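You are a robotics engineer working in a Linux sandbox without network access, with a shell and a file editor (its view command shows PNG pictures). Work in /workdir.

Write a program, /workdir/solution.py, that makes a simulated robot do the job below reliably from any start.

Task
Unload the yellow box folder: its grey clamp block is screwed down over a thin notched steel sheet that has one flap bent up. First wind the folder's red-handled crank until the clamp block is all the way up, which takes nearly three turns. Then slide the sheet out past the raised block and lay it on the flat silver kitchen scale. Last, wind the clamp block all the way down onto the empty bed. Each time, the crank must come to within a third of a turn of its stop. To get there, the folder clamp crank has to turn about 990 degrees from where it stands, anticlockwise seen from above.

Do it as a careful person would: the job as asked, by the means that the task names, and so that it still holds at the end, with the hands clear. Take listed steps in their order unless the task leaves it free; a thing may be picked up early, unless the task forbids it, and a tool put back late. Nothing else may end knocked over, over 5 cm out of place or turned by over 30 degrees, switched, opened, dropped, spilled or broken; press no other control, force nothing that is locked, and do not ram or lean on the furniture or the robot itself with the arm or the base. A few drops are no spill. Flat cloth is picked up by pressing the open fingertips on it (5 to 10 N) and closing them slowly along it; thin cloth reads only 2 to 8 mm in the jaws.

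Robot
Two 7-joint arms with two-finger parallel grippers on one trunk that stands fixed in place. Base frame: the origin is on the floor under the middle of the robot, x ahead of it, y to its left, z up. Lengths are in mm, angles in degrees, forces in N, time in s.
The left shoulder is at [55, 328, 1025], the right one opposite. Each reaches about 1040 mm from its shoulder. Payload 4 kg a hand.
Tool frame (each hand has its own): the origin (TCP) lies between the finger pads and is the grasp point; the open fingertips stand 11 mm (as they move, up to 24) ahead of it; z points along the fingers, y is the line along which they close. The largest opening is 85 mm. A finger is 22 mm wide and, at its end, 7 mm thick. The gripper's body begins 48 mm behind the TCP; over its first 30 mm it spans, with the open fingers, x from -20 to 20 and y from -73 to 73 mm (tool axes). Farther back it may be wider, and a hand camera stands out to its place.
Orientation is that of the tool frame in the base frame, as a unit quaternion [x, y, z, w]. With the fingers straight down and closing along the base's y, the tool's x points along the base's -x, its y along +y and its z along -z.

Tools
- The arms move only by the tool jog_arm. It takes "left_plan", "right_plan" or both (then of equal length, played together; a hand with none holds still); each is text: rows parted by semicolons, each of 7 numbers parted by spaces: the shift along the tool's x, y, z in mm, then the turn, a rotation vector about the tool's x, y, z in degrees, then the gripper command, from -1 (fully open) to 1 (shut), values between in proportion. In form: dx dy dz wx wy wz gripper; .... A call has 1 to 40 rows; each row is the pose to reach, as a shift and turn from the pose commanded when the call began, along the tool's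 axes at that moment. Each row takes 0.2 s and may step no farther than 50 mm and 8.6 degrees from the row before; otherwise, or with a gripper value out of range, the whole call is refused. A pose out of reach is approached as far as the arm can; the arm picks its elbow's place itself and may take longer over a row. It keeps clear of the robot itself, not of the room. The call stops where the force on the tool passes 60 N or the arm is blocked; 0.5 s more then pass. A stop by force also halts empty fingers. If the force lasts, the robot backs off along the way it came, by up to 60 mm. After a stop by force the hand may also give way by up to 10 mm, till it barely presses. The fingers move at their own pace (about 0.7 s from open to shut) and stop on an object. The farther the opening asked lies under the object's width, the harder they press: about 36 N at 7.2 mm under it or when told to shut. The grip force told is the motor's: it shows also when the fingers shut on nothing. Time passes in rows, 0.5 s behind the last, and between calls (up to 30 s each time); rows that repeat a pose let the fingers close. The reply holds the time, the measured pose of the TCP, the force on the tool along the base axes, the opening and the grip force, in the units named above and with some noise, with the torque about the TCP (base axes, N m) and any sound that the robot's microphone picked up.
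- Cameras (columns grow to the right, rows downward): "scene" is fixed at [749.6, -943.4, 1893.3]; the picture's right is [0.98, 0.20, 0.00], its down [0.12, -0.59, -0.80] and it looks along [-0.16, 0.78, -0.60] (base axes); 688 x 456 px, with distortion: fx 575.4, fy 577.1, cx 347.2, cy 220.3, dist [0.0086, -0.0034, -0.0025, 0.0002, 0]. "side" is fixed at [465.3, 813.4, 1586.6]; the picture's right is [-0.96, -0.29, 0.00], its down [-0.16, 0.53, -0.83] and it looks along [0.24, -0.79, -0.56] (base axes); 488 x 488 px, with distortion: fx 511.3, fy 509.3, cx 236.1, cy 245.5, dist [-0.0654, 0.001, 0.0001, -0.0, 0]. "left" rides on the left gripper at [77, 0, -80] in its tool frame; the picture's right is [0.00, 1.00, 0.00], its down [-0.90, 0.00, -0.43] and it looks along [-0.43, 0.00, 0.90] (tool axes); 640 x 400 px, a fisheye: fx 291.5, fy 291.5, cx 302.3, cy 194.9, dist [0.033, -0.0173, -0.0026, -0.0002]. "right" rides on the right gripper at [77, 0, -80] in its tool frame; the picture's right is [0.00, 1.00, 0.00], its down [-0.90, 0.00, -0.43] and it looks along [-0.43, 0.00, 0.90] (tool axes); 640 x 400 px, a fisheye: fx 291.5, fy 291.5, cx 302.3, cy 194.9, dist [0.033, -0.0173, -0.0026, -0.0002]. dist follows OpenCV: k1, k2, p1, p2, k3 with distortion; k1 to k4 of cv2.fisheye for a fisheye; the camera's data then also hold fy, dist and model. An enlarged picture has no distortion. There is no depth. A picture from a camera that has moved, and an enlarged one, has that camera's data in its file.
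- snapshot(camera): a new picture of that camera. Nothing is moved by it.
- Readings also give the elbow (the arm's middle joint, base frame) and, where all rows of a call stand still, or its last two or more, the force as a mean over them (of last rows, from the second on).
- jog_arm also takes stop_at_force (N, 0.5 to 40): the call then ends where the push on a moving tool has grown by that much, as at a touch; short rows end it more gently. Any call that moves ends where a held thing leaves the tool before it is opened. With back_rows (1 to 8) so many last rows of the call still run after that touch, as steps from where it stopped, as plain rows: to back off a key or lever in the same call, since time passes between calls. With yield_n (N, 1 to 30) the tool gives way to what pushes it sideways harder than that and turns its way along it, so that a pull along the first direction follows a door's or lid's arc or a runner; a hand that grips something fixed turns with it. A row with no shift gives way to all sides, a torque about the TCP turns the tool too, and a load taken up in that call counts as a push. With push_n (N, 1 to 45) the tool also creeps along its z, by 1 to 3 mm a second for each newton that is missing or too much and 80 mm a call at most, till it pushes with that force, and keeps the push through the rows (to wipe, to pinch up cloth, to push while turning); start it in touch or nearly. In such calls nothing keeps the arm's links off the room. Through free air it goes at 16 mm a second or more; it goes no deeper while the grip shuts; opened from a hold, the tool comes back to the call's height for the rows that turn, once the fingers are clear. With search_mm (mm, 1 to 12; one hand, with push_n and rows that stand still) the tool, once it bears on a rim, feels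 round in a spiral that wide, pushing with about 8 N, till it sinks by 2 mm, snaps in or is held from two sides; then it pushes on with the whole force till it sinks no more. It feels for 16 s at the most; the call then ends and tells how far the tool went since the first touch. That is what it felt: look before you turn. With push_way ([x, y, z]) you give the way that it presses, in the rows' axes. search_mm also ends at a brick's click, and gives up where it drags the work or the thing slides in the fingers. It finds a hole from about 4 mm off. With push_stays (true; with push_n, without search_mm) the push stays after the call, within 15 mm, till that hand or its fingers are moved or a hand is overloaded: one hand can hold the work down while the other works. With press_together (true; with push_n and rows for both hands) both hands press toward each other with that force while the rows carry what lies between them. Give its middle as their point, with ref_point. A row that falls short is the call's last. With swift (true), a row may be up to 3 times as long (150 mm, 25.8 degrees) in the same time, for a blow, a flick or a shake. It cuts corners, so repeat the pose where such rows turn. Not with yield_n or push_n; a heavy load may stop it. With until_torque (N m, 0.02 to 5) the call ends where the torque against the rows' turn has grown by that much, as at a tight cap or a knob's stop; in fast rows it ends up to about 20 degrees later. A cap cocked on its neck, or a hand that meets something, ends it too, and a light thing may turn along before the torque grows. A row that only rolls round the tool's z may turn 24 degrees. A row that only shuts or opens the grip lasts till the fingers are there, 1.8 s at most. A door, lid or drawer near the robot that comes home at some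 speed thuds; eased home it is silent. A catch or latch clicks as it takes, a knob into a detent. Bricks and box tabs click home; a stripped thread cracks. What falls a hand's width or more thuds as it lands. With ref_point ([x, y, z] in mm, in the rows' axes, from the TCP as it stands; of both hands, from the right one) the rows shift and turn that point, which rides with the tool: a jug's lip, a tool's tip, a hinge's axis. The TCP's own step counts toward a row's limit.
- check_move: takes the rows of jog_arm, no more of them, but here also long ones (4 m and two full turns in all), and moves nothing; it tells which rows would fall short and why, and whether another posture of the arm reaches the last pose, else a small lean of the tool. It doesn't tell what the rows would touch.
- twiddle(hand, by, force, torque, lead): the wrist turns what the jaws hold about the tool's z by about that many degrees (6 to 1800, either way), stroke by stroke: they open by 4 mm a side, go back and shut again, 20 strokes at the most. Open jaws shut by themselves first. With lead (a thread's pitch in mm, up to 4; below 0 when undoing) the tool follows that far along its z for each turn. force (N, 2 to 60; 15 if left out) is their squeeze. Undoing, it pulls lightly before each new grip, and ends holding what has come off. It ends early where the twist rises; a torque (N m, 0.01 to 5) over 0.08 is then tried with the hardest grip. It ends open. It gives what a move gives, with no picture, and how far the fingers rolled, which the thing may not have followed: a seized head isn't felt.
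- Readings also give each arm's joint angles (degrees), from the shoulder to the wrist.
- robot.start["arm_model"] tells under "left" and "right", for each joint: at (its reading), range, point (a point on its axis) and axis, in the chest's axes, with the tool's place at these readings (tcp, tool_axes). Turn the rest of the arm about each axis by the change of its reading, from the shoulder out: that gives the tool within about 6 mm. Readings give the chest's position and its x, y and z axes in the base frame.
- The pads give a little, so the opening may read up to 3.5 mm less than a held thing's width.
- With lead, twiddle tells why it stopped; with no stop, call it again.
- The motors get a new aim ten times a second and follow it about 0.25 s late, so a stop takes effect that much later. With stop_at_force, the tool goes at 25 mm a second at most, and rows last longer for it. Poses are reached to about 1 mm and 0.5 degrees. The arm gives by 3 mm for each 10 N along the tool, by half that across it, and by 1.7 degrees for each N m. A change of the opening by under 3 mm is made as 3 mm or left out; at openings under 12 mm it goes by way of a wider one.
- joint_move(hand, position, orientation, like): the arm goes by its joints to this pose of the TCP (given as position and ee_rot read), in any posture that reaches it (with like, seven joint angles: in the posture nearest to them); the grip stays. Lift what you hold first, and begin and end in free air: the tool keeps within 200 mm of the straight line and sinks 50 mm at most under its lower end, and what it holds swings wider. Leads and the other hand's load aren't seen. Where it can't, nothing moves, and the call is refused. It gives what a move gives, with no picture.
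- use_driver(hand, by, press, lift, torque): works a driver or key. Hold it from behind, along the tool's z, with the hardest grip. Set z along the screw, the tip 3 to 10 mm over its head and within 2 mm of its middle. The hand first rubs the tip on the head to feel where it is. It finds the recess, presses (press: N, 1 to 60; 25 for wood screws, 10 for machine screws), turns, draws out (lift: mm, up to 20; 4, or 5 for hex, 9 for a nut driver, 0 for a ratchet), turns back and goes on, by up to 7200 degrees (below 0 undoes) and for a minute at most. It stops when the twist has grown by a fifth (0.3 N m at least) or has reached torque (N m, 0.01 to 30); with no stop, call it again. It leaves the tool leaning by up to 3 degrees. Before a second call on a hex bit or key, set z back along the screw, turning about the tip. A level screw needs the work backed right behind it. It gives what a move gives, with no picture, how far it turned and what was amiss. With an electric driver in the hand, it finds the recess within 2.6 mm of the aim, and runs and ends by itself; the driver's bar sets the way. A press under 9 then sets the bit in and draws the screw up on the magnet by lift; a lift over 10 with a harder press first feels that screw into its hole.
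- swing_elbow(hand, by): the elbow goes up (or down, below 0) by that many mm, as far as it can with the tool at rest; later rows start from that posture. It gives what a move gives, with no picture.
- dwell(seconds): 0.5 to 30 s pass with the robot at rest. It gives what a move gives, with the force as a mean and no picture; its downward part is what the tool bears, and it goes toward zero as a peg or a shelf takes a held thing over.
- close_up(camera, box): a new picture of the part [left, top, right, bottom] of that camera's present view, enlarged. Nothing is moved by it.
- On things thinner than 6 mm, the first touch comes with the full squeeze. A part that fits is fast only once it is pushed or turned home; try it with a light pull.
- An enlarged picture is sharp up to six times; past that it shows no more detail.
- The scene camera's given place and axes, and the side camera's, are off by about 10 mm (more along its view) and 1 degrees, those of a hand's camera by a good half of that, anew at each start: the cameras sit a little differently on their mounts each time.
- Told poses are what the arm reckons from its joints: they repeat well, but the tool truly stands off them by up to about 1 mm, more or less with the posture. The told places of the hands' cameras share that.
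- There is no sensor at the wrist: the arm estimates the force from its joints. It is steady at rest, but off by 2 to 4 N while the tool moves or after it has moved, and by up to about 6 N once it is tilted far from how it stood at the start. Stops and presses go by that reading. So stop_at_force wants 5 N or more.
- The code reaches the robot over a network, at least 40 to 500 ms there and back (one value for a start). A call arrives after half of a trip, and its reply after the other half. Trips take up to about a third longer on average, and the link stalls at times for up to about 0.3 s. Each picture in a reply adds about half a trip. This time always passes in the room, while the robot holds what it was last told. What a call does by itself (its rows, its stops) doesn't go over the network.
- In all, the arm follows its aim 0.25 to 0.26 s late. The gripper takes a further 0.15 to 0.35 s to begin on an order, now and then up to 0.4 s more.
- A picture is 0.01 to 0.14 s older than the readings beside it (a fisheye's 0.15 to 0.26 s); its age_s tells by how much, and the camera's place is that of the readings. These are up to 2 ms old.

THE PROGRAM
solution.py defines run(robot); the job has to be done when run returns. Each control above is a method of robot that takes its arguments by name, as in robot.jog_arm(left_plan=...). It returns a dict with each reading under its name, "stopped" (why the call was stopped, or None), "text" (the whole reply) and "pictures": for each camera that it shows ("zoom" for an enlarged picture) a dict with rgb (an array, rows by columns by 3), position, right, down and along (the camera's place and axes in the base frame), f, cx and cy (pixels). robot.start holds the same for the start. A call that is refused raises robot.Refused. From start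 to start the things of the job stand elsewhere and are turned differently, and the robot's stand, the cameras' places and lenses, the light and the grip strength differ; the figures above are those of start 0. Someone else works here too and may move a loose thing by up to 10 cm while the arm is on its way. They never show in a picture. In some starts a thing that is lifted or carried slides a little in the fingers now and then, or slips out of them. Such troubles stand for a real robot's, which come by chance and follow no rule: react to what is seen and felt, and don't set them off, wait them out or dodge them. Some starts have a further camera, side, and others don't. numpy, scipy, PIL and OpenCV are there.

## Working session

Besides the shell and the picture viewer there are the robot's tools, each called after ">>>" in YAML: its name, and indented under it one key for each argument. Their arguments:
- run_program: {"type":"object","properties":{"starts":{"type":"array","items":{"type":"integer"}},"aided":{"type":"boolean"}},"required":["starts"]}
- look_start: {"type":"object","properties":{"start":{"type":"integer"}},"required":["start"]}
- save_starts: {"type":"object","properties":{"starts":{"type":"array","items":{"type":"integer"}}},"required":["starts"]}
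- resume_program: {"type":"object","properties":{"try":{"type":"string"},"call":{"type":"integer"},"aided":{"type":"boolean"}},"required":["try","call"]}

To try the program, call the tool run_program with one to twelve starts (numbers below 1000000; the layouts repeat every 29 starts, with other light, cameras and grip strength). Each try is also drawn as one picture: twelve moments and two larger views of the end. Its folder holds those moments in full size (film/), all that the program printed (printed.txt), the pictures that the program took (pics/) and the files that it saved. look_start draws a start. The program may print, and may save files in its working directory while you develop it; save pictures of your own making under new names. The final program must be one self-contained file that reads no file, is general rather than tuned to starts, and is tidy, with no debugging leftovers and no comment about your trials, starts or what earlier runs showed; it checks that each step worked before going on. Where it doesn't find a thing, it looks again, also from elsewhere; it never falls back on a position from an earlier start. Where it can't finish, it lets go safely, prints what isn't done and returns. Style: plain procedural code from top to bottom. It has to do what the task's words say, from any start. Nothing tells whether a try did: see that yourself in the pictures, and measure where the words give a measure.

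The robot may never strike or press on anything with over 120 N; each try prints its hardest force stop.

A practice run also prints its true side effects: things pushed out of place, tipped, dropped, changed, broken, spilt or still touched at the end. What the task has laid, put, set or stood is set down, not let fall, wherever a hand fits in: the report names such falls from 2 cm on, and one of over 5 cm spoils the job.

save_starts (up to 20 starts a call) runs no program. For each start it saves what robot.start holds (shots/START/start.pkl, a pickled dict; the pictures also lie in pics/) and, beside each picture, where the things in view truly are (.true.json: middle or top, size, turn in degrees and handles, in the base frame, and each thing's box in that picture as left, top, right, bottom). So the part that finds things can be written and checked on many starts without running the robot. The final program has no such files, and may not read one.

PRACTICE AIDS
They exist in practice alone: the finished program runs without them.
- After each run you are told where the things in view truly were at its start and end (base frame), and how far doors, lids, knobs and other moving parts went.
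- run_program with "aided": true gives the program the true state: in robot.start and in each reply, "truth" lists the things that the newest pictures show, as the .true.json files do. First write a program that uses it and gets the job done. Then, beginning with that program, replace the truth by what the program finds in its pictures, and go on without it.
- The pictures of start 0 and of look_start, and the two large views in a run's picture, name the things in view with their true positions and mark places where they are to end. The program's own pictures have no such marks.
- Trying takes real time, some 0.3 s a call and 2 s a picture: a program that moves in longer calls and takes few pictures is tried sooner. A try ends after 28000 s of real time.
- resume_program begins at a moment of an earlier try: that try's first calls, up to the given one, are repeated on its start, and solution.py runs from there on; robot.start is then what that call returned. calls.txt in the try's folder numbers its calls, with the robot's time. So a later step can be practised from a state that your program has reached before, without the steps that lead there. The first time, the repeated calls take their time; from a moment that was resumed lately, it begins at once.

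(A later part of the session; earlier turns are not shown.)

View /workdir/runs/025_start1018/film.png

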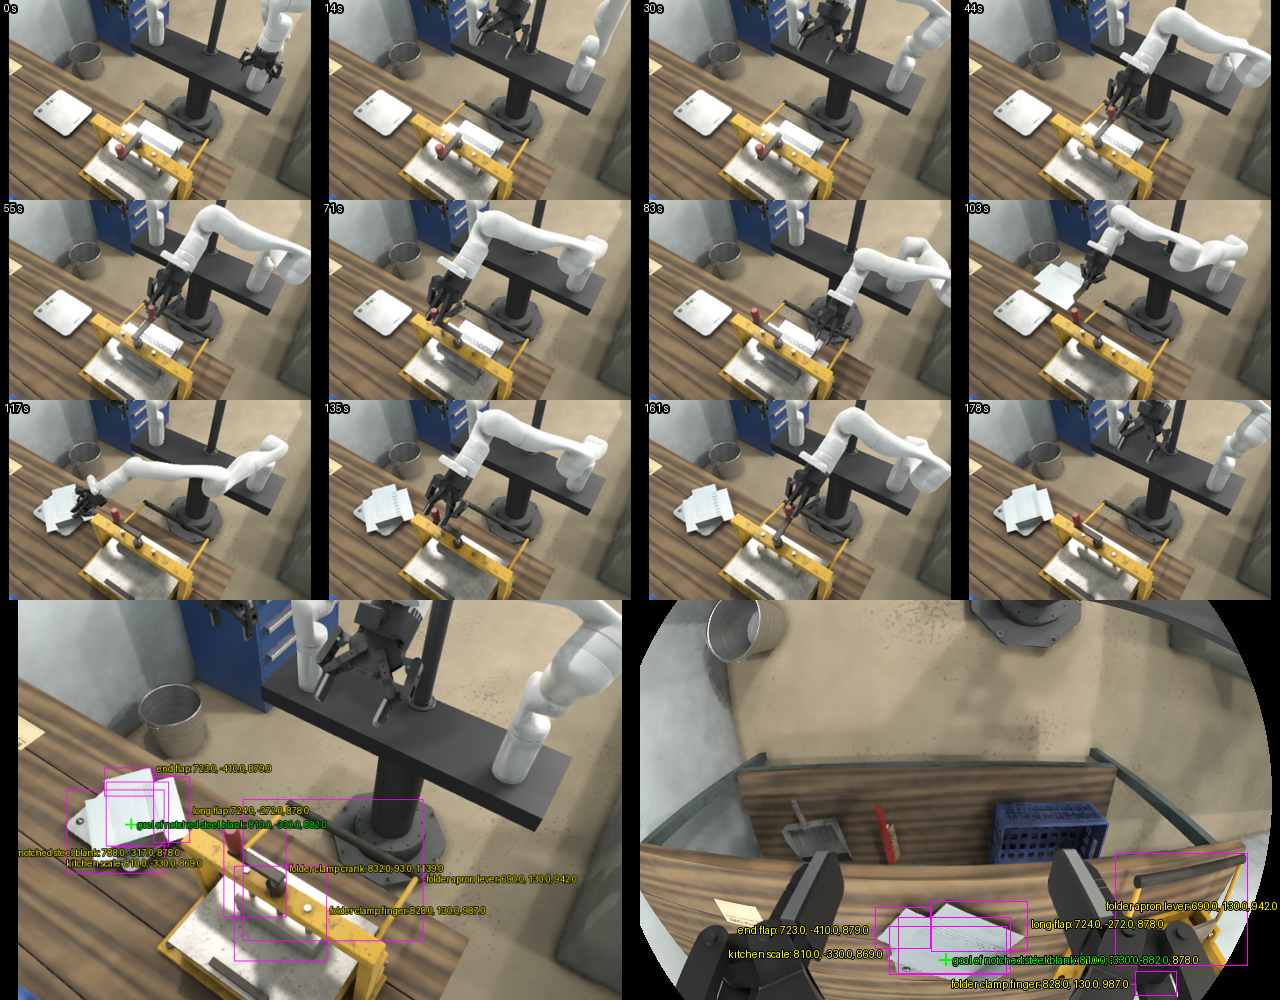

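View /workdir/runs/025_start1023/film.png

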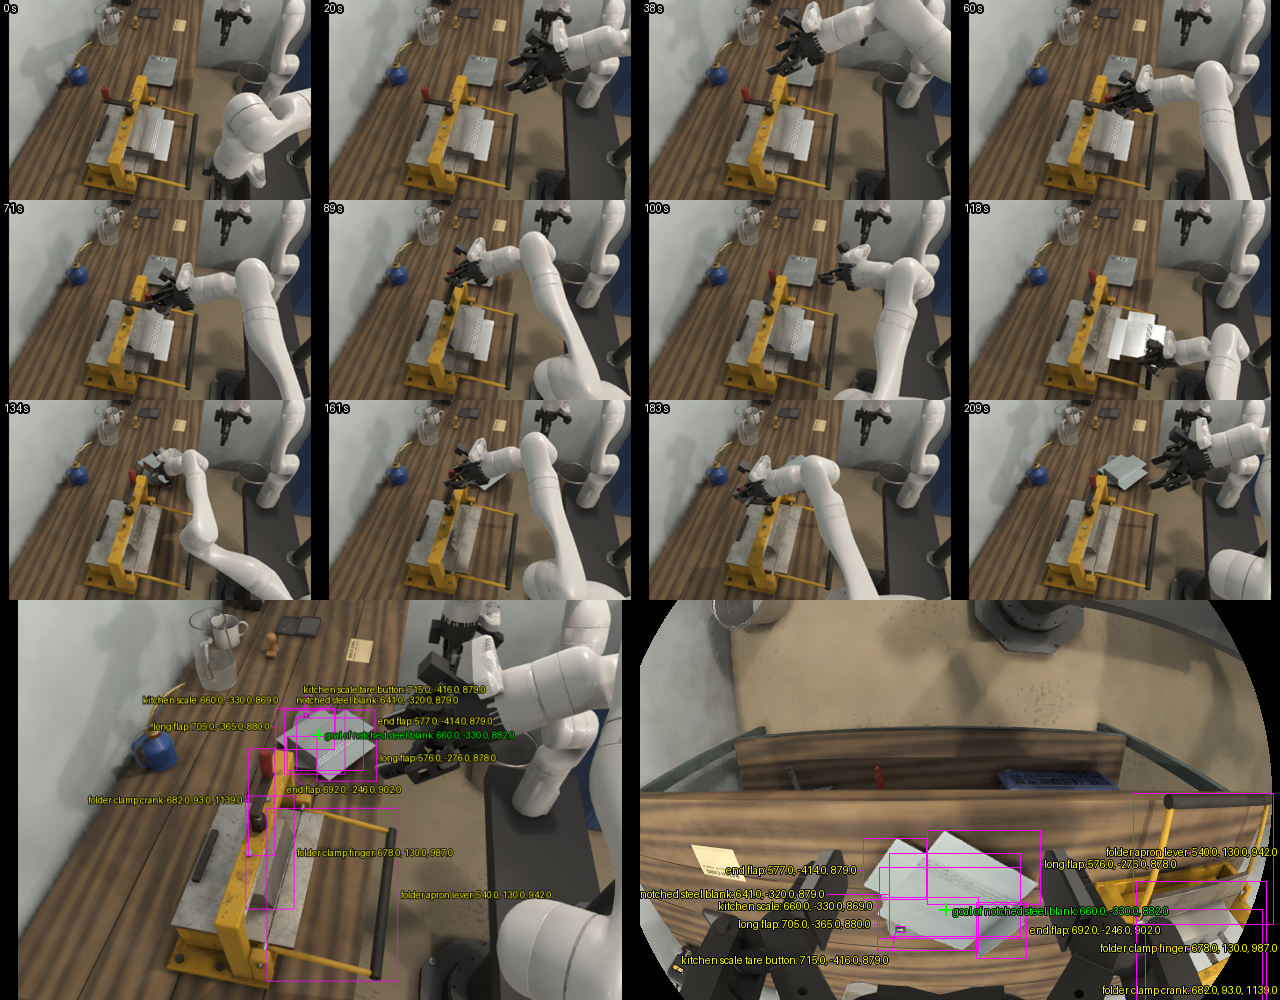

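>>> run_program:
  starts: [29007,29013,29019,29024,29006,29009,29021,29012,29018,29022,29028,29003]

```text
start 29007: the program ran to its end; ended at 188 s after 89 calls; force stops 0; side effects: none; picture: runs/026_start29007/film.png
truly, at the start (base frame, mm): folder clamp crank middle [719.0, 330.0, 1141.0], turned to 90.0 degrees (shut 0.0, open 1080.0); notched steel blank middle [630.0, 330.0, 961.0], turned 90.0 degrees; kitchen scale middle [660.0, -130.0, 869.0], turned 0.0 degrees; long flap middle [552.0, 330.0, 961.0], turned to 0.0 degrees (shut 0.0, open 90.0); folder apron lever middle [540.0, 330.0, 942.0], turned to -0.0 degrees (shut 0.0, open 93.0); end flap middle [630.0, 420.0, 984.0], turned to 90.0 degrees (shut 0.0, open 90.0); end flap middle [630.0, 217.0, 961.0], turned to 1.0 degrees (shut 0.0, open 90.0); folder clamp finger middle [678.0, 330.0, 989.0], slid to 2.0 (shut 0.0, open 24.0); long flap middle [709.0, 330.0, 962.0], turned to 3.2 degrees (shut 0.0, open 90.0); batch card middle [610.0, -590.0, 860.0], turned -90.0 degrees; kitchen scale tare button middle [715.0, -216.0, 879.0], slid to -0.0 (shut 0.0, open 2.0)
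truly, at the end (base frame, mm): folder clamp crank middle [682.0, 293.0, 1139.0], turned to -0.0 degrees (shut 0.0, open 1080.0); notched steel blank middle [643.0, -119.0, 878.0], turned 55.0 degrees; kitchen scale middle [660.0, -130.0, 869.0], turned 0.0 degrees; end flap middle [579.0, -212.0, 879.0], turned to 1.0 degrees (shut 0.0, open 90.0); folder apron lever middle [540.0, 330.0, 942.0], turned to -0.0 degrees (shut 0.0, open 93.0); folder clamp finger middle [678.0, 330.0, 987.0], slid to -0.0 (shut 0.0, open 24.0); long flap middle [579.0, -74.0, 878.0], turned to -0.0 degrees (shut 0.0, open 90.0); batch card middle [610.0, -590.0, 860.0], turned -90.0 degrees; kitchen scale tare button middle [715.0, -216.0, 879.0], slid to -0.0 (shut 0.0, open 2.0)
truly, parts that move: folder clamp crank turns from 0 (shut) to 1080 (open) degrees: 90 at the start, -0 to 1080 on the way, -0 at the end; long flap turns from 0 (shut) to 90 (open) degrees: 0 at the start, 0 to 0 on the way, -0 at the end; folder apron lever turns from 0 (shut) to 93 (open) degrees: -0 at the start, -0 to -0 on the way, -0 at the end; end flap turns from 0 (shut) to 90 (open) degrees: 90 at the start, 90 to 90 on the way, 90 at the end; end flap turns from 0 (shut) to 90 (open) degrees: 1 at the start, 1 to 1 on the way, 1 at the end; folder clamp finger slides from 0 (shut) to 24 (open) mm: 2 at the start, -0 to 24 on the way, -0 at the end; long flap turns from 0 (shut) to 90 (open) degrees: 3.2 at the start, 3.2 to 3.2 on the way, 3.2 at the end; kitchen scale tare button slides from 0 (shut) to 2 (open) mm: -0 at the start, -0 to -0 on the way, -0 at the end
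Done: the sheet lies on the scale and the clamp block is down on the empty bed.

start 29013: the program ran to its end; ended at 220 s after 90 calls; force stops 0; side effects: none; picture: runs/026_start29013/film.png
truly, at the start (base frame, mm): folder clamp crank middle [719.0, 330.0, 1141.0], turned to 90.0 degrees (shut 0.0, open 1080.0); notched steel blank middle [630.0, 330.0, 961.0], turned 90.0 degrees; kitchen scale middle [660.0, -130.0, 869.0], turned 0.0 degrees; long flap middle [552.0, 330.0, 961.0], turned to 0.0 degrees (shut 0.0, open 90.0); folder apron lever middle [540.0, 330.0, 942.0], turned to -0.0 degrees (shut 0.0, open 93.0); end flap middle [630.0, 420.0, 984.0], turned to 90.0 degrees (shut 0.0, open 90.0); end flap middle [630.0, 217.0, 961.0], turned to 1.0 degrees (shut 0.0, open 90.0); folder clamp finger middle [678.0, 330.0, 989.0], slid to 2.0 (shut 0.0, open 24.0); long flap middle [709.0, 330.0, 962.0], turned to 3.2 degrees (shut 0.0, open 90.0); batch card middle [610.0, -590.0, 860.0], turned -90.0 degrees; kitchen scale tare button middle [715.0, -216.0, 879.0], slid to -0.0 (shut 0.0, open 2.0)
truly, at the end (base frame, mm): folder clamp crank middle [682.0, 293.0, 1139.0], turned to -0.0 degrees (shut 0.0, open 1080.0); notched steel blank middle [638.0, -118.0, 879.0], turned 55.0 degrees; kitchen scale middle [660.0, -130.0, 869.0], turned 0.0 degrees; end flap middle [574.0, -211.0, 879.0], turned to 1.0 degrees (shut 0.0, open 90.0); folder apron lever middle [540.0, 330.0, 942.0], turned to -0.0 degrees (shut 0.0, open 93.0); folder clamp finger middle [678.0, 330.0, 987.0], slid to -0.0 (shut 0.0, open 24.0); long flap middle [573.0, -73.0, 878.0], turned to -0.0 degrees (shut 0.0, open 90.0); batch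 card middle [610.0, -590.0, 860.0], turned -90.0 degrees; kitchen scale tare button middle [715.0, -216.0, 879.0], slid to -0.0 (shut 0.0, open 2.0); long flap middle [703.0, -163.0, 880.0], turned to 3.2 degrees (shut 0.0, open 90.0)
truly, parts that move: folder clamp crank turns from 0 (shut) to 1080 (open) degrees: 90 at the start, -0 to 1080 on the way, -0 at the end; long flap turns from 0 (shut) to 90 (open) degrees: 0 at the start, 0 to 0 on the way, -0 at the end; folder apron lever turns from 0 (shut) to 93 (open) degrees: -0 at the start, -0 to -0 on the way, -0 at the end; end flap turns from 0 (shut) to 90 (open) degrees: 90 at the start, 90 to 90 on the way, 90 at the end; end flap turns from 0 (shut) to 90 (open) degrees: 1 at the start, 1 to 1 on the way, 1 at the end; folder clamp finger slides from 0 (shut) to 24 (open) mm: 2 at the start, 0 to 24 on the way, -0 at the end; long flap turns from 0 (shut) to 90 (open) degrees: 3.2 at the start, 3.2 to 3.2 on the way, 3.2 at the end; kitchen scale tare button slides from 0 (shut) to 2 (open) mm: -0 at the start, -0 to -0 on the way, -0 at the end
Done: the sheet lies on the scale and the clamp block is down on the empty bed.

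start 29019: the program ran to its end; ended at 202 s after 94 calls; force stops 0; side effects: none; picture: runs/026_start29019/film.png
truly, at the start (base frame, mm): folder clamp crank middle [769.0, 230.0, 1141.0], turned to 90.0 degrees (shut 0.0, open 1080.0); notched steel blank middle [680.0, 230.0, 961.0], turned 90.0 degrees; kitchen scale middle [710.0, -230.0, 869.0], turned 0.0 degrees; long flap middle [602.0, 230.0, 961.0], turned to 0.0 degrees (shut 0.0, open 90.0); folder apron lever middle [590.0, 230.0, 942.0], turned to -0.0 degrees (shut 0.0, open 93.0); end flap middle [680.0, 320.0, 984.0], turned to 90.0 degrees (shut 0.0, open 90.0); folder clamp finger middle [728.0, 230.0, 989.0], slid to 2.0 (shut 0.0, open 24.0); end flap middle [680.0, 117.0, 961.0], turned to 1.0 degrees (shut 0.0, open 90.0); long flap middle [759.0, 230.0, 962.0], turned to 3.2 degrees (shut 0.0, open 90.0)
truly, at the end (base frame, mm): folder clamp crank middle [732.0, 193.0, 1139.0], turned to 0.1 degrees (shut 0.0, open 1080.0); notched steel blank middle [689.0, -219.0, 878.0], turned 56.0 degrees; kitchen scale middle [710.0, -230.0, 869.0], turned 0.0 degrees; end flap middle [625.0, -312.0, 879.0], turned to 1.0 degrees (shut 0.0, open 90.0); long flap middle [624.0, -174.0, 878.0], turned to -0.0 degrees (shut 0.0, open 90.0); folder apron lever middle [590.0, 230.0, 942.0], turned to -0.0 degrees (shut 0.0, open 93.0); folder clamp finger middle [728.0, 230.0, 987.0], slid to 0.0 (shut 0.0, open 24.0)
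truly, parts that move: folder clamp crank turns from 0 (shut) to 1080 (open) degrees: 90 at the start, 0.1 to 1079.9 on the way, 0.1 at the end; long flap turns from 0 (shut) to 90 (open) degrees: 0 at the start, 0 to 0 on the way, -0 at the end; folder apron lever turns from 0 (shut) to 93 (open) degrees: -0 at the start, -0 to -0 on the way, -0 at the end; end flap turns from 0 (shut) to 90 (open) degrees: 90 at the start, 90 to 90 on the way, 90 at the end; folder clamp finger slides from 0 (shut) to 24 (open) mm: 2 at the start, 0 to 24 on the way, 0 at the end; end flap turns from 0 (shut) to 90 (open) degrees: 1 at the start, 1 to 1 on the way, 1 at the end; long flap turns from 0 (shut) to 90 (open) degrees: 3.2 at the start, 3.2 to 3.2 on the way, 3.2 at the end; end flap turns from 0 (shut) to 90 (open) degrees: 90 at the start, 1 to 90 on the way, 1 at the end
Done: the sheet lies on the scale and the clamp block is down on the empty bed.

start 29024: the program ran to its end; ended at 191 s after 92 calls; force stops 0; side effects: none; picture: runs/026_start29024/film.png
truly, at the start (base frame, mm): folder clamp crank middle [769.0, 230.0, 1141.0], turned to 90.0 degrees (shut 0.0, open 1080.0); notched steel blank middle [680.0, 230.0, 961.0], turned 90.0 degrees; kitchen scale middle [710.0, -230.0, 869.0], turned 0.0 degrees; long flap middle [602.0, 230.0, 961.0], turned to 0.0 degrees (shut 0.0, open 90.0); end flap middle [680.0, 320.0, 984.0], turned to 90.0 degrees (shut 0.0, open 90.0); folder apron lever middle [590.0, 230.0, 942.0], turned to -0.0 degrees (shut 0.0, open 93.0); folder clamp finger middle [728.0, 230.0, 989.0], slid to 2.0 (shut 0.0, open 24.0); long flap middle [759.0, 230.0, 962.0], turned to 3.2 degrees (shut 0.0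, open 90.0); end flap middle [680.0, 117.0, 961.0], turned to 1.0 degrees (shut 0.0, open 90.0)
truly, at the end (base frame, mm): folder clamp crank middle [732.0, 193.0, 1139.0], turned to 0.0 degrees (shut 0.0, open 1080.0); notched steel blank middle [690.0, -222.0, 878.0], turned 56.0 degrees; kitchen scale middle [710.0, -230.0, 869.0], turned 0.0 degrees; end flap middle [626.0, -316.0, 879.0], turned to 1.0 degrees (shut 0.0, open 90.0); long flap middle [625.0, -178.0, 878.0], turned to -0.0 degrees (shut 0.0, open 90.0); folder apron lever middle [590.0, 230.0, 942.0], turned to -0.0 degrees (shut 0.0, open 93.0); folder clamp finger middle [728.0, 230.0, 987.0], slid to -0.0 (shut 0.0, open 24.0)
truly, parts that move: folder clamp crank turns from 0 (shut) to 1080 (open) degrees: 90 at the start, -0 to 1080 on the way, 0 at the end; long flap turns from 0 (shut) to 90 (open) degrees: 0 at the start, 0 to 0 on the way, -0 at the end; end flap turns from 0 (shut) to 90 (open) degrees: 90 at the start, 90 to 90 on the way, 90 at the end; folder apron lever turns from 0 (shut) to 93 (open) degrees: -0 at the start, -0 to -0 on the way, -0 at the end; folder clamp finger slides from 0 (shut) to 24 (open) mm: 2 at the start, -0 to 24 on the way, -0 at the end; long flap turns from 0 (shut) to 90 (open) degrees: 3.2 at the start, 3.2 to 3.2 on the way, 3.2 at the end; end flap turns from 0 (shut) to 90 (open) degrees: 1 at the start, 1 to 1 on the way, 1 at the end; end flap turns from 0 (shut) to 90 (open) degrees: 90 at the start, 1 to 90 on the way, 1 at the end
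Done: the sheet lies on the scale and the clamp block is down on the empty bed.

start 29006: the program ran to its end; ended at 184 s after 89 calls; force stops 0; side effects: none; picture: runs/026_start29006/film.png
truly, at the start (base frame, mm): folder clamp crank middle [819.0, 230.0, 1141.0], turned to 90.0 degrees (shut 0.0, open 1080.0); notched steel blank middle [730.0, 230.0, 961.0], turned 90.0 degrees; kitchen scale middle [760.0, -230.0, 869.0], turned 0.0 degrees; long flap middle [652.0, 230.0, 961.0], turned to 0.0 degrees (shut 0.0, open 90.0); folder apron lever middle [640.0, 230.0, 942.0], turned to -0.0 degrees (shut 0.0, open 93.0); end flap middle [730.0, 320.0, 984.0], turned to 90.0 degrees (shut 0.0, open 90.0); folder clamp finger middle [778.0, 230.0, 989.0], slid to 2.0 (shut 0.0, open 24.0)
truly, at the end (base frame, mm): folder clamp crank middle [782.0, 193.0, 1139.0], turned to 0.0 degrees (shut 0.0, open 1080.0); notched steel blank middle [741.0, -216.0, 879.0], turned 55.0 degrees; kitchen scale middle [760.0, -230.0, 869.0], turned 0.0 degrees; end flap middle [676.0, -309.0, 879.0], turned to 1.0 degrees (shut 0.0, open 90.0); folder apron lever middle [640.0, 230.0, 942.0], turned to -0.0 degrees (shut 0.0, open 93.0); folder clamp finger middle [778.0, 230.0, 987.0], slid to 0.0 (shut 0.0, open 24.0); long flap middle [677.0, -171.0, 878.0], turned to -0.0 degrees (shut 0.0, open 90.0)
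truly, parts that move: folder clamp crank turns from 0 (shut) to 1080 (open) degrees: 90 at the start, -0 to 1080 on the way, 0 at the end; long flap turns from 0 (shut) to 90 (open) degrees: 0 at the start, 0 to 0 on the way, -0 at the end; folder apron lever turns from 0 (shut) to 93 (open) degrees: -0 at the start, -0 to -0 on the way, -0 at the end; end flap turns from 0 (shut) to 90 (open) degrees: 90 at the start, 1 to 90 on the way, 1 at the end; folder clamp finger slides from 0 (shut) to 24 (open) mm: 2 at the start, -0 to 24 on the way, 0 at the end; end flap turns from 0 (shut) to 90 (open) degrees: 1 at the start, 1 to 1 on the way, 1 at the end; long flap turns from 0 (shut) to 90 (open) degrees: 0 at the start, 0 to 0 on the way, -0 at the end; end flap turns from 0 (shut) to 90 (open) degrees: 90 at the start, 90 to 90 on the way, 90 at the end
Done: the sheet lies on the scale and the clamp block is down on the empty bed.

start 29009: the program ran to its end; ended at 191 s after 89 calls; force stops 0; side effects: none; picture: runs/026_start29009/film.png
truly, at the start (base frame, mm): folder clamp crank middle [819.0, 230.0, 1141.0], turned to 90.0 degrees (shut 0.0, open 1080.0); notched steel blank middle [730.0, 230.0, 961.0], turned 90.0 degrees; kitchen scale middle [760.0, -230.0, 869.0], turned 0.0 degrees; long flap middle [652.0, 230.0, 961.0], turned to 0.0 degrees (shut 0.0, open 90.0); folder apron lever middle [640.0, 230.0, 942.0], turned to -0.0 degrees (shut 0.0, open 93.0); end flap middle [730.0, 320.0, 984.0], turned to 90.0 degrees (shut 0.0, open 90.0); folder clamp finger middle [778.0, 230.0, 989.0], slid to 2.0 (shut 0.0, open 24.0)
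truly, at the end (base frame, mm): folder clamp crank middle [782.0, 193.0, 1139.0], turned to 0.0 degrees (shut 0.0, open 1080.0); notched steel blank middle [743.0, -219.0, 879.0], turned 55.0 degrees; kitchen scale middle [760.0, -230.0, 869.0], turned 0.0 degrees; end flap middle [678.0, -312.0, 879.0], turned to 1.0 degrees (shut 0.0, open 90.0); folder apron lever middle [640.0, 230.0, 942.0], turned to -0.0 degrees (shut 0.0, open 93.0); folder clamp finger middle [778.0, 230.0, 987.0], slid to 0.0 (shut 0.0, open 24.0); long flap middle [679.0, -174.0, 878.0], turned to -0.0 degrees (shut 0.0, open 90.0)
truly, parts that move: folder clamp crank turns from 0 (shut) to 1080 (open) degrees: 90 at the start, -0 to 1079.9 on the way, 0 at the end; long flap turns from 0 (shut) to 90 (open) degrees: 0 at the start, 0 to 0 on the way, -0 at the end; folder apron lever turns from 0 (shut) to 93 (open) degrees: -0 at the start, -0 to -0 on the way, -0 at the end; end flap turns from 0 (shut) to 90 (open) degrees: 90 at the start, 1 to 90 on the way, 1 at the end; folder clamp finger slides from 0 (shut) to 24 (open) mm: 2 at the start, -0 to 24 on the way, 0 at the end; end flap turns from 0 (shut) to 90 (open) degrees: 1 at the start, 1 to 1 on the way, 1 at the end; long flap turns from 0 (shut) to 90 (open) degrees: 0 at the start, 0 to 0 on the way, -0 at the end; end flap turns from 0 (shut) to 90 (open) degrees: 90 at the start, 90 to 90 on the way, 90 at the end
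Done: the sheet lies on the scale and the clamp block is down on the empty bed.

start 29021: the program ran to its end; ended at 184 s after 89 calls; force stops 0; side effects: none; picture: runs/026_start29021/film.png
truly, at the start (base frame, mm): folder clamp crank middle [819.0, 280.0, 1141.0], turned to 90.0 degrees (shut 0.0, open 1080.0); notched steel blank middle [730.0, 280.0, 961.0], turned 90.0 degrees; kitchen scale middle [760.0, -180.0, 869.0], turned 0.0 degrees; long flap middle [652.0, 280.0, 961.0], turned to 0.0 degrees (shut 0.0, open 90.0); folder apron lever middle [640.0, 280.0, 942.0], turned to -0.0 degrees (shut 0.0, open 93.0); end flap middle [730.0, 370.0, 984.0], turned to 90.0 degrees (shut 0.0, open 90.0); end flap middle [730.0, 167.0, 961.0], turned to 1.0 degrees (shut 0.0, open 90.0); folder clamp finger middle [778.0, 280.0, 989.0], slid to 2.0 (shut 0.0, open 24.0)
truly, at the end (base frame, mm): folder clamp crank middle [782.0, 243.0, 1139.0], turned to 0.6 degrees (shut 0.0, open 1080.0); notched steel blank middle [745.0, -166.0, 879.0], turned 55.0 degrees; kitchen scale middle [760.0, -180.0, 869.0], turned 0.0 degrees; end flap middle [680.0, -259.0, 879.0], turned to 1.0 degrees (shut 0.0, open 90.0); folder apron lever middle [640.0, 280.0, 942.0], turned to -0.0 degrees (shut 0.0, open 93.0); folder clamp finger middle [778.0, 280.0, 987.0], slid to 0.0 (shut 0.0, open 24.0)
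truly, parts that move: folder clamp crank turns from 0 (shut) to 1080 (open) degrees: 90 at the start, 0.6 to 1078.9 on the way, 0.6 at the end; long flap turns from 0 (shut) to 90 (open) degrees: 0 at the start, 0 to 0 on the way, 0 at the end; folder apron lever turns from 0 (shut) to 93 (open) degrees: -0 at the start, -0 to -0 on the way, -0 at the end; end flap turns from 0 (shut) to 90 (open) degrees: 90 at the start, 90 to 90 on the way, 90 at the end; end flap turns from 0 (shut) to 90 (open) degrees: 1 at the start, 1 to 1 on the way, 1 at the end; folder clamp finger slides from 0 (shut) to 24 (open) mm: 2 at the start, 0 to 24 on the way, 0 at the end; end flap turns from 0 (shut) to 90 (open) degrees: 90 at the start, 1 to 90 on the way, 1 at the end; long flap turns from 0 (shut) to 90 (open) degrees: 0 at the start, 0 to 0 on the way, -0 at the end
Done: the sheet lies on the scale and the clamp block is down on the empty bed.

start 29012: the program ran to its end; ended at 225 s after 94 calls; force stops 0; side effects: none; picture: runs/026_start29012/film.png
truly, at the start (base frame, mm): folder clamp crank middle [719.0, 130.0, 1141.0], turned to 90.0 degrees (shut 0.0, open 1080.0); notched steel blank middle [630.0, 130.0, 961.0], turned 90.0 degrees; kitchen scale middle [660.0, -330.0, 869.0], turned 0.0 degrees; end flap middle [630.0, 220.0, 984.0], turned to 90.0 degrees (shut 0.0, open 90.0); long flap middle [552.0, 130.0, 961.0], turned to 0.0 degrees (shut 0.0, open 90.0); folder apron lever middle [540.0, 130.0, 942.0], turned to -0.0 degrees (shut 0.0, open 93.0); folder clamp finger middle [678.0, 130.0, 989.0], slid to 2.0 (shut 0.0, open 24.0); long flap middle [709.0, 130.0, 962.0], turned to 3.2 degrees (shut 0.0, open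 90.0); kitchen scale tare button middle [715.0, -416.0, 879.0], slid to -0.0 (shut 0.0, open 2.0); end flap middle [630.0, 17.0, 961.0], turned to 1.0 degrees (shut 0.0, open 90.0)
truly, at the end (base frame, mm): folder clamp crank middle [682.0, 93.0, 1139.0], turned to 0.0 degrees (shut 0.0, open 1080.0); notched steel blank middle [641.0, -318.0, 878.0], turned 55.0 degrees; kitchen scale middle [660.0, -330.0, 869.0], turned 0.0 degrees; long flap middle [577.0, -273.0, 878.0], turned to -0.0 degrees (shut 0.0, open 90.0); end flap middle [576.0, -411.0, 879.0], turned to 1.0 degrees (shut 0.0, open 90.0); folder apron lever middle [540.0, 130.0, 942.0], turned to -0.0 degrees (shut 0.0, open 93.0); end flap middle [693.0, -244.0, 902.0], turned to 89.8 degrees (shut 0.0, open 90.0); folder clamp finger middle [678.0, 130.0, 987.0], slid to -0.0 (shut 0.0, open 24.0); long flap middle [705.0, -363.0, 880.0], turned to 3.2 degrees (shut 0.0, open 90.0); kitchen scale tare button middle [715.0, -416.0, 879.0], slid to -0.0 (shut 0.0, open 2.0)
truly, parts that move: folder clamp crank turns from 0 (shut) to 1080 (open) degrees: 90 at the start, 0 to 1080 on the way, 0 at the end; end flap turns from 0 (shut) to 90 (open) degrees: 90 at the start, 90 to 90 on the way, 90 at the end; long flap turns from 0 (shut) to 90 (open) degrees: 0 at the start, 0 to 0 on the way, -0 at the end; folder apron lever turns from 0 (shut) to 93 (open) degrees: -0 at the start, -0 to -0 on the way, -0 at the end; folder clamp finger slides from 0 (shut) to 24 (open) mm: 2 at the start, -0 to 24 on the way, -0 at the end; long flap turns from 0 (shut) to 90 (open) degrees: 3.2 at the start, 3.2 to 3.2 on the way, 3.2 at the end; kitchen scale tare button slides from 0 (shut) to 2 (open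) mm: -0 at the start, -0 to -0 on the way, -0 at the end; end flap turns from 0 (shut) to 90 (open) degrees: 1 at the start, 1 to 1 on the way, 1 at the end
Done: the sheet lies on the scale and the clamp block is down on the empty bed.

start 29018: the program ran to its end; ended at 194 s after 89 calls; force stops 0; side effects: none; picture: runs/026_start29018/film.png
truly, at the start (base frame, mm): folder clamp crank middle [869.0, 280.0, 1141.0], turned to 90.0 degrees (shut 0.0, open 1080.0); notched steel blank middle [780.0, 280.0, 961.0], turned 90.0 degrees; kitchen scale middle [810.0, -180.0, 869.0], turned 0.0 degrees; folder apron lever middle [690.0, 280.0, 942.0], turned to -0.0 degrees (shut 0.0, open 93.0); long flap middle [702.0, 280.0, 961.0], turned to 0.0 degrees (shut 0.0, open 90.0); end flap middle [780.0, 370.0, 984.0], turned to 90.0 degrees (shut 0.0, open 90.0)
truly, at the end (base frame, mm): folder clamp crank middle [832.0, 243.0, 1139.0], turned to 0.1 degrees (shut 0.0, open 1080.0); notched steel blank middle [791.0, -165.0, 879.0], turned 56.0 degrees; kitchen scale middle [810.0, -180.0, 869.0], turned 0.0 degrees; folder apron lever middle [690.0, 280.0, 942.0], turned to -0.0 degrees (shut 0.0, open 93.0); folder clamp finger middle [828.0, 280.0, 987.0], slid to 0.0 (shut 0.0, open 24.0); end flap middle [728.0, -260.0, 879.0], turned to 1.0 degrees (shut 0.0, open 90.0)
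truly, parts that move: folder clamp crank turns from 0 (shut) to 1080 (open) degrees: 90 at the start, -0 to 1080 on the way, 0.1 at the end; folder apron lever turns from 0 (shut) to 93 (open) degrees: -0 at the start, -0 to -0 on the way, -0 at the end; long flap turns from 0 (shut) to 90 (open) degrees: 0 at the start, 0 to 0 on the way, 0 at the end; end flap turns from 0 (shut) to 90 (open) degrees: 90 at the start, 1 to 90 on the way, 1 at the end; folder clamp finger slides from 0 (shut) to 24 (open) mm: 2 at the start, -0 to 24 on the way, 0 at the end; long flap turns from 0 (shut) to 90 (open) degrees: 0 at the start, 0 to 0 on the way, -0 at the end; end flap turns from 0 (shut) to 90 (open) degrees: 90 at the start, 90 to 90 on the way, 90 at the end; end flap turns from 0 (shut) to 90 (open) degrees: 1 at the start, 1 to 1 on the way, 1 at the end
Done: the sheet lies on the scale and the clamp block is down on the empty bed.

start 29022: the program ran to its end; ended at 201 s after 94 calls; force stops 0; side effects: none; picture: runs/026_start29022/film.png
truly, at the start (base frame, mm): folder clamp crank middle [769.0, 130.0, 1141.0], turned to 90.0 degrees (shut 0.0, open 1080.0); notched steel blank middle [680.0, 130.0, 961.0], turned 90.0 degrees; kitchen scale middle [710.0, -330.0, 869.0], turned 0.0 degrees; long flap middle [602.0, 130.0, 961.0], turned to 0.0 degrees (shut 0.0, open 90.0); folder apron lever middle [590.0, 130.0, 942.0], turned to -0.0 degrees (shut 0.0, open 93.0); end flap middle [680.0, 220.0, 984.0], turned to 90.0 degrees (shut 0.0, open 90.0); folder clamp finger middle [728.0, 130.0, 989.0], slid to 2.0 (shut 0.0, open 24.0)
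truly, at the end (base frame, mm): folder clamp crank middle [732.0, 93.0, 1139.0], turned to -0.0 degrees (shut 0.0, open 1080.0); notched steel blank middle [690.0, -321.0, 879.0], turned 56.0 degrees; kitchen scale middle [710.0, -330.0, 869.0], turned 0.0 degrees; long flap middle [625.0, -277.0, 878.0], turned to -0.0 degrees (shut 0.0, open 90.0); end flap middle [627.0, -415.0, 879.0], turned to 1.0 degrees (shut 0.0, open 90.0); folder apron lever middle [590.0, 130.0, 942.0], turned to -0.0 degrees (shut 0.0, open 93.0); folder clamp finger middle [728.0, 130.0, 987.0], slid to -0.0 (shut 0.0, open 24.0); end flap middle [741.0, -246.0, 902.0], turned to 89.8 degrees (shut 0.0, open 90.0)
truly, parts that move: folder clamp crank turns from 0 (shut) to 1080 (open) degrees: 90 at the start, -0 to 1080 on the way, -0 at the end; long flap turns from 0 (shut) to 90 (open) degrees: 0 at the start, 0 to 0 on the way, -0 at the end; folder apron lever turns from 0 (shut) to 93 (open) degrees: -0 at the start, -0 to -0 on the way, -0 at the end; end flap turns from 0 (shut) to 90 (open) degrees: 90 at the start, 90 to 90 on the way, 90 at the end; folder clamp finger slides from 0 (shut) to 24 (open) mm: 2 at the start, -0 to 24 on the way, -0 at the end; end flap turns from 0 (shut) to 90 (open) degrees: 90 at the start, 90 to 90 on the way, 90 at the end; end flap turns from 0 (shut) to 90 (open) degrees: 1 at the start, 1 to 1 on the way, 1 at the end; long flap turns from 0 (shut) to 90 (open) degrees: 0 at the start, 0 to 0 on the way, -0 at the end
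Done: the sheet lies on the scale and the clamp block is down on the empty bed.

start 29028: the program ran to its end; ended at 194 s after 91 calls; force stops 0; side effects: none; picture: runs/026_start29028/film.png
truly, at the start (base frame, mm): folder clamp crank middle [819.0, 180.0, 1141.0], turned to 90.0 degrees (shut 0.0, open 1080.0); notched steel blank middle [730.0, 180.0, 961.0], turned 90.0 degrees; kitchen scale middle [760.0, -280.0, 869.0], turned 0.0 degrees; long flap middle [652.0, 180.0, 961.0], turned to 0.0 degrees (shut 0.0, open 90.0); folder apron lever middle [640.0, 180.0, 942.0], turned to -0.0 degrees (shut 0.0, open 93.0); end flap middle [730.0, 270.0, 984.0], turned to 90.0 degrees (shut 0.0, open 90.0)
truly, at the end (base frame, mm): folder clamp crank middle [782.0, 143.0, 1139.0], turned to 0.1 degrees (shut 0.0, open 1080.0); notched steel blank middle [743.0, -269.0, 878.0], turned 56.0 degrees; kitchen scale middle [760.0, -280.0, 869.0], turned 0.0 degrees; end flap middle [679.0, -362.0, 879.0], turned to 1.0 degrees (shut 0.0, open 90.0); folder apron lever middle [640.0, 180.0, 942.0], turned to -0.0 degrees (shut 0.0, open 93.0); folder clamp finger middle [778.0, 180.0, 987.0], slid to 0.0 (shut 0.0, open 24.0); long flap middle [678.0, -224.0, 878.0], turned to -0.0 degrees (shut 0.0, open 90.0)
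truly, parts that move: folder clamp crank turns from 0 (shut) to 1080 (open) degrees: 90 at the start, 0 to 1080 on the way, 0.1 at the end; long flap turns from 0 (shut) to 90 (open) degrees: 0 at the start, 0 to 0 on the way, -0 at the end; folder apron lever turns from 0 (shut) to 93 (open) degrees: -0 at the start, -0 to -0 on the way, -0 at the end; end flap turns from 0 (shut) to 90 (open) degrees: 90 at the start, 1 to 90 on the way, 1 at the end; end flap turns from 0 (shut) to 90 (open) degrees: 90 at the start, 90 to 90 on the way, 90 at the end; end flap turns from 0 (shut) to 90 (open) degrees: 1 at the start, 1 to 1 on the way, 1 at the end; folder clamp finger slides from 0 (shut) to 24 (open) mm: 2 at the start, -0 to 24 on the way, 0 at the end; long flap turns from 0 (shut) to 90 (open) degrees: 0 at the start, 0 to 0 on the way, -0 at the end
Done: the sheet lies on the scale and the clamp block is down on the empty bed.

start 29003: the program ran to its end; ended at 202 s after 98 calls; force stops 0; side effects: none; picture: runs/026_start29003/film.png
truly, at the start (base frame, mm): folder clamp crank middle [869.0, 130.0, 1141.0], turned to 90.0 degrees (shut 0.0, open 1080.0); notched steel blank middle [780.0, 130.0, 961.0], turned 90.0 degrees; kitchen scale middle [810.0, -330.0, 869.0], turned 0.0 degrees; folder apron lever middle [690.0, 130.0, 942.0], turned to -0.0 degrees (shut 0.0, open 93.0); long flap middle [702.0, 130.0, 961.0], turned to 0.0 degrees (shut 0.0, open 90.0); end flap middle [780.0, 220.0, 984.0], turned to 90.0 degrees (shut 0.0, open 90.0)
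truly, at the end (base frame, mm): folder clamp crank middle [833.0, 93.0, 1139.0], turned to 1.0 degrees (shut 0.0, open 1080.0); notched steel blank middle [792.0, -318.0, 878.0], turned 56.0 degrees; kitchen scale middle [810.0, -330.0, 869.0], turned 0.0 degrees; folder apron lever middle [690.0, 130.0, 942.0], turned to -0.0 degrees (shut 0.0, open 93.0); folder clamp finger middle [828.0, 130.0, 987.0], slid to 0.0 (shut 0.0, open 24.0); long flap middle [728.0, -273.0, 878.0], turned to -0.0 degrees (shut 0.0, open 90.0); end flap middle [728.0, -411.0, 879.0], turned to 1.0 degrees (shut 0.0, open 90.0)
truly, parts that move: folder clamp crank turns from 0 (shut) to 1080 (open) degrees: 90 at the start, 1 to 1079.8 on the way, 1 at the end; folder apron lever turns from 0 (shut) to 93 (open) degrees: -0 at the start, -0 to -0 on the way, -0 at the end; long flap turns from 0 (shut) to 90 (open) degrees: 0 at the start, 0 to 0 on the way, -0 at the end; end flap turns from 0 (shut) to 90 (open) degrees: 90 at the start, 1 to 90 on the way, 1 at the end; end flap turns from 0 (shut) to 90 (open) degrees: 90 at the start, 90 to 90 on the way, 90 at the end; folder clamp finger slides from 0 (shut) to 24 (open) mm: 2 at the start, 0 to 24 on the way, 0 at the end; end flap turns from 0 (shut) to 90 (open) degrees: 1 at the start, 1 to 1 on the way, 1 at the end; long flap turns from 0 (shut) to 90 (open) degrees: 0 at the start, 0 to 0 on the way, -0 at the end
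Done: the sheet lies on the scale and the clamp block is down on the empty bed.
```

```bash
cd /workdir && cut -c1-150 runs/026_start29003/calls.txt | head -110; echo; head -5 runs/025_start1018/calls.txt | cut -c1-200; ls runs/026_start29003
python3 - <<'E'
import numpy as np
d=[(687,-119,710,-130),(643,-221,660,-230),(645,-264,660,-280),(788,-317,810,-330),(741,-272,760,-280),(641,-320,660,-330),(638,-168,660,-180),(791,-165,810,-180),(691,-267,710,-280),(687,-319,710,-330),
(643,-119,660,-130),(638,-118,660,-130),(689,-219,710,-230),(690,-222,710,-230),(741,-216,760,-230),(743,-219,760,-230),(745,-166,760,-180),(641,-318,660,-330),(791,-165,810,-180),(690,-321,710,-330),(743,-269,760,-280),(792,-318,810,-330)]
d=np.array(d);r=np.hypot(d[:,0]-d[:,2],d[:,1]-d[:,3]);print(len(r),r.min(),r.max())
E
cat dev/p1.py dev/p2.py | cmp - solution.py && echo same; grep -n "truth\|open(\|pickle\|import " solution.py
```

```text
1 8.5 s joint_move
2 8.7 s snapshot
3 11.0 s jog_arm
4 11.2 s snapshot
5 14.2 s joint_move
6 17.8 s swing_elbow
7 18.9 s jog_arm
8 21.1 s jog_arm
9 21.2 s snapshot
10 24.2 s jog_arm
11 24.4 s snapshot
12 26.5 s jog_arm
13 26.6 s snapshot
14 28.9 s jog_arm
15 29.9 s jog_arm
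16 31.8 s swing_elbow
17 32.0 s snapshot
18 34.7 s jog_arm
19 38.7 s jog_arm
20 40.3 s jog_arm
21 43.1 s jog_arm
22 46.0 s jog_arm
23 48.9 s jog_arm
24 51.7 s jog_arm
25 54.6 s jog_arm
26 57.4 s jog_arm
27 60.3 s jog_arm
28 63.1 s jog_arm
29 66.0 s jog_arm
30 68.8 s jog_arm
31 70.5 s jog_arm
32 74.5 s jog_arm
33 76.1 s jog_arm
34 77.8 s jog_arm
35 79.8 s jog_arm
36 80.8 s jog_arm
37 81.0 s snapshot
38 83.3 s jog_arm
39 83.5 s snapshot
40 86.0 s jog_arm
41 86.2 s snapshot
42 88.0 s jog_arm
43 89.0 s jog_arm
44 92.7 s jog_arm
45 93.7 s jog_arm
46 94.8 s jog_arm
47 100.9 s jog_arm
48 103.6 s jog_arm
49 103.7 s snapshot
50 108.9 s jog_arm
51 111.7 s jog_arm
52 113.6 s jog_arm
53 113.7 s snapshot
54 116.5 s jog_arm
55 117.8 s jog_arm
56 118.0 s snapshot
57 120.3 s jog_arm
58 121.8 s jog_arm
59 123.4 s jog_arm
60 125.5 s jog_arm
61 125.6 s snapshot
62 127.5 s jog_arm
63 127.7 s snapshot
64 130.1 s snapshot
65 133.5 s jog_arm
66 134.6 s jog_arm
67 136.1 s swing_elbow
68 136.2 s snapshot
69 138.4 s jog_arm
70 142.4 s jog_arm
71 144.2 s jog_arm
72 147.1 s jog_arm
73 149.9 s jog_arm
74 152.8 s jog_arm
75 155.7 s jog_arm
76 158.5 s jog_arm
77 161.4 s jog_arm
78 164.2 s jog_arm
79 167.1 s jog_arm
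80 169.9 s jog_arm
81 171.7 s jog_arm
82 173.2 s jog_arm
83 174.6 s jog_arm
84 176.2 s jog_arm
85 177.3 s jog_arm
86 177.4 s snapshot
87 179.4 s jog_arm
88 183.4 s jog_arm
89 185.0 s jog_arm
90 187.8 s jog_arm
91 190.7 s jog_arm
92 192.1 s jog_arm
93 196.0 s jog_arm
94 197.6 s jog_arm
95 199.1 s jog_arm
96 201.1 s jog_arm
97 202.2 s jog_arm
98 202.3 s snapshot

1 8.5 s joint_move
2 8.6 s snapshot
3 10.8 s jog_arm
4 10.8 s snapshot
5 13.7 s joint_move
calls.txt
film
film.png
pics
printed.txt
solution.py
22 19.235384061671343 25.553864678361276
same
6:import itertools
8:import cv2
9:import numpy as np
10:from scipy.spatial.transform import Rotation
```

View /workdir/runs/026_start29003/film.png

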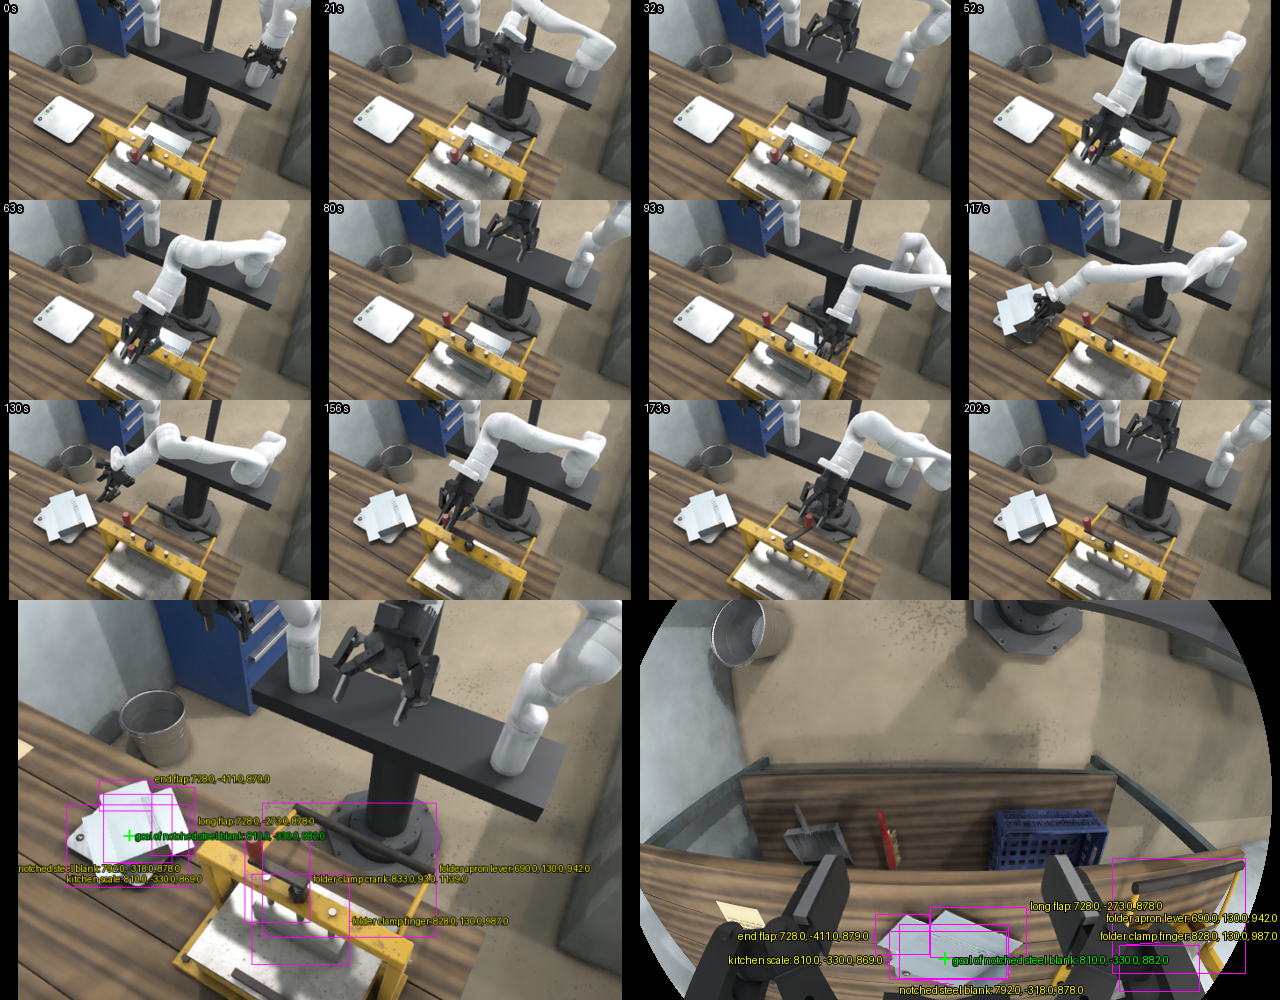

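```bash
cd /workdir && cp solution.py dev/final.py && cat dev/hook.py && cat dev/p1.py dev/p2.py dev/hook.py > solution.py
```

```text
# ======== dev harness
import pickle as _pk
_LOG=[]; _V=[]; _run=run
def _f(x):
    if isinstance(x,tuple) and len(x)==2 and isinstance(x[1],np.ndarray) and x[1].shape==(3,3): return 'P(%s %s)'%(np.round(x[0],1).tolist(),np.round(turn_of(x[1]),1).tolist())
    if isinstance(x,(tuple,list)): return '('+', '.join(_f(v) for v in x)+')'
    if isinstance(x,dict): return '{}'
    if isinstance(x,(float,np.floating,np.ndarray)): return str(np.round(x,2).tolist())
    return str(x)
def _wrap(n):
    f=globals()[n]
    def g(*a,**k):
        r=f(*a,**k); _LOG.append('## %s -> %s'%(n,_f(r))); return r
    globals()[n]=g
for _n in 'fit spot_folder find_folder spot_handle crank_stroke spot_scale find_scale find_seated_sheet find_loose_sheet lies_on pinch place_on follow_scale grasp_for'.split():
    if _n in globals(): _wrap(_n)
_mv=make_view
def make_view(picture,tool,opening,mount):
    _V.append(dict(pic=picture,pose=tool,w=opening,mount=mount,truth=_P.truth)); _LOG.append('-- view %d'%(len(_V)-1)); return _mv(picture,tool,opening,mount)
class _P:
    truth=None; n=0; tamper=None
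    def __init__(s,r): s.r=r; s.start=r.start; s.Refused=r.Refused
    def __getattr__(s,n):
        def g(**k):
            if _P.tamper: k=_P.tamper(s.r,n,k)
            r=getattr(s.r,n)(**k); _P.n+=1; _P.truth=r.get('truth'); t=''
            for x in _P.truth or []:
                if x['name']=='notched steel blank': t+=' sheet%s y%s t%s'%(x['centre'],x['yaw'],x['tilt'])
                if x['name']=='folder clamp crank': t+=' now%s'%x['now']
            if 'left_position' in r:
                extra=[l for l in r['text'].split('\n') if 'out of reach' in l or 'sound' in l or 'microphone' in l]
                _LOG.append('%d %s t%.0f p%s F%s w%s/%s q%s ey%.0f ez%.0f %s %s%s'%(_P.n,n[:5],r['time_s'],r['left_position'],r['left_ft_force'],r['left_grip_width'],r['left_grasp_force'],[round(v) for v in r['left_joint angles']],r['left_elbow'][1],r['left_elbow'][2],r['stopped'] or '',extra or '',t))
            elif t: _LOG.append('%d %s%s'%(_P.n,n,t))
            return r
        return g
def run(robot):
    try: _run(_P(robot))
    finally:
        open('log.txt','w').write('\n'.join(_LOG)+'\n'); _pk.dump(_V,open('views.pkl','wb'))
```

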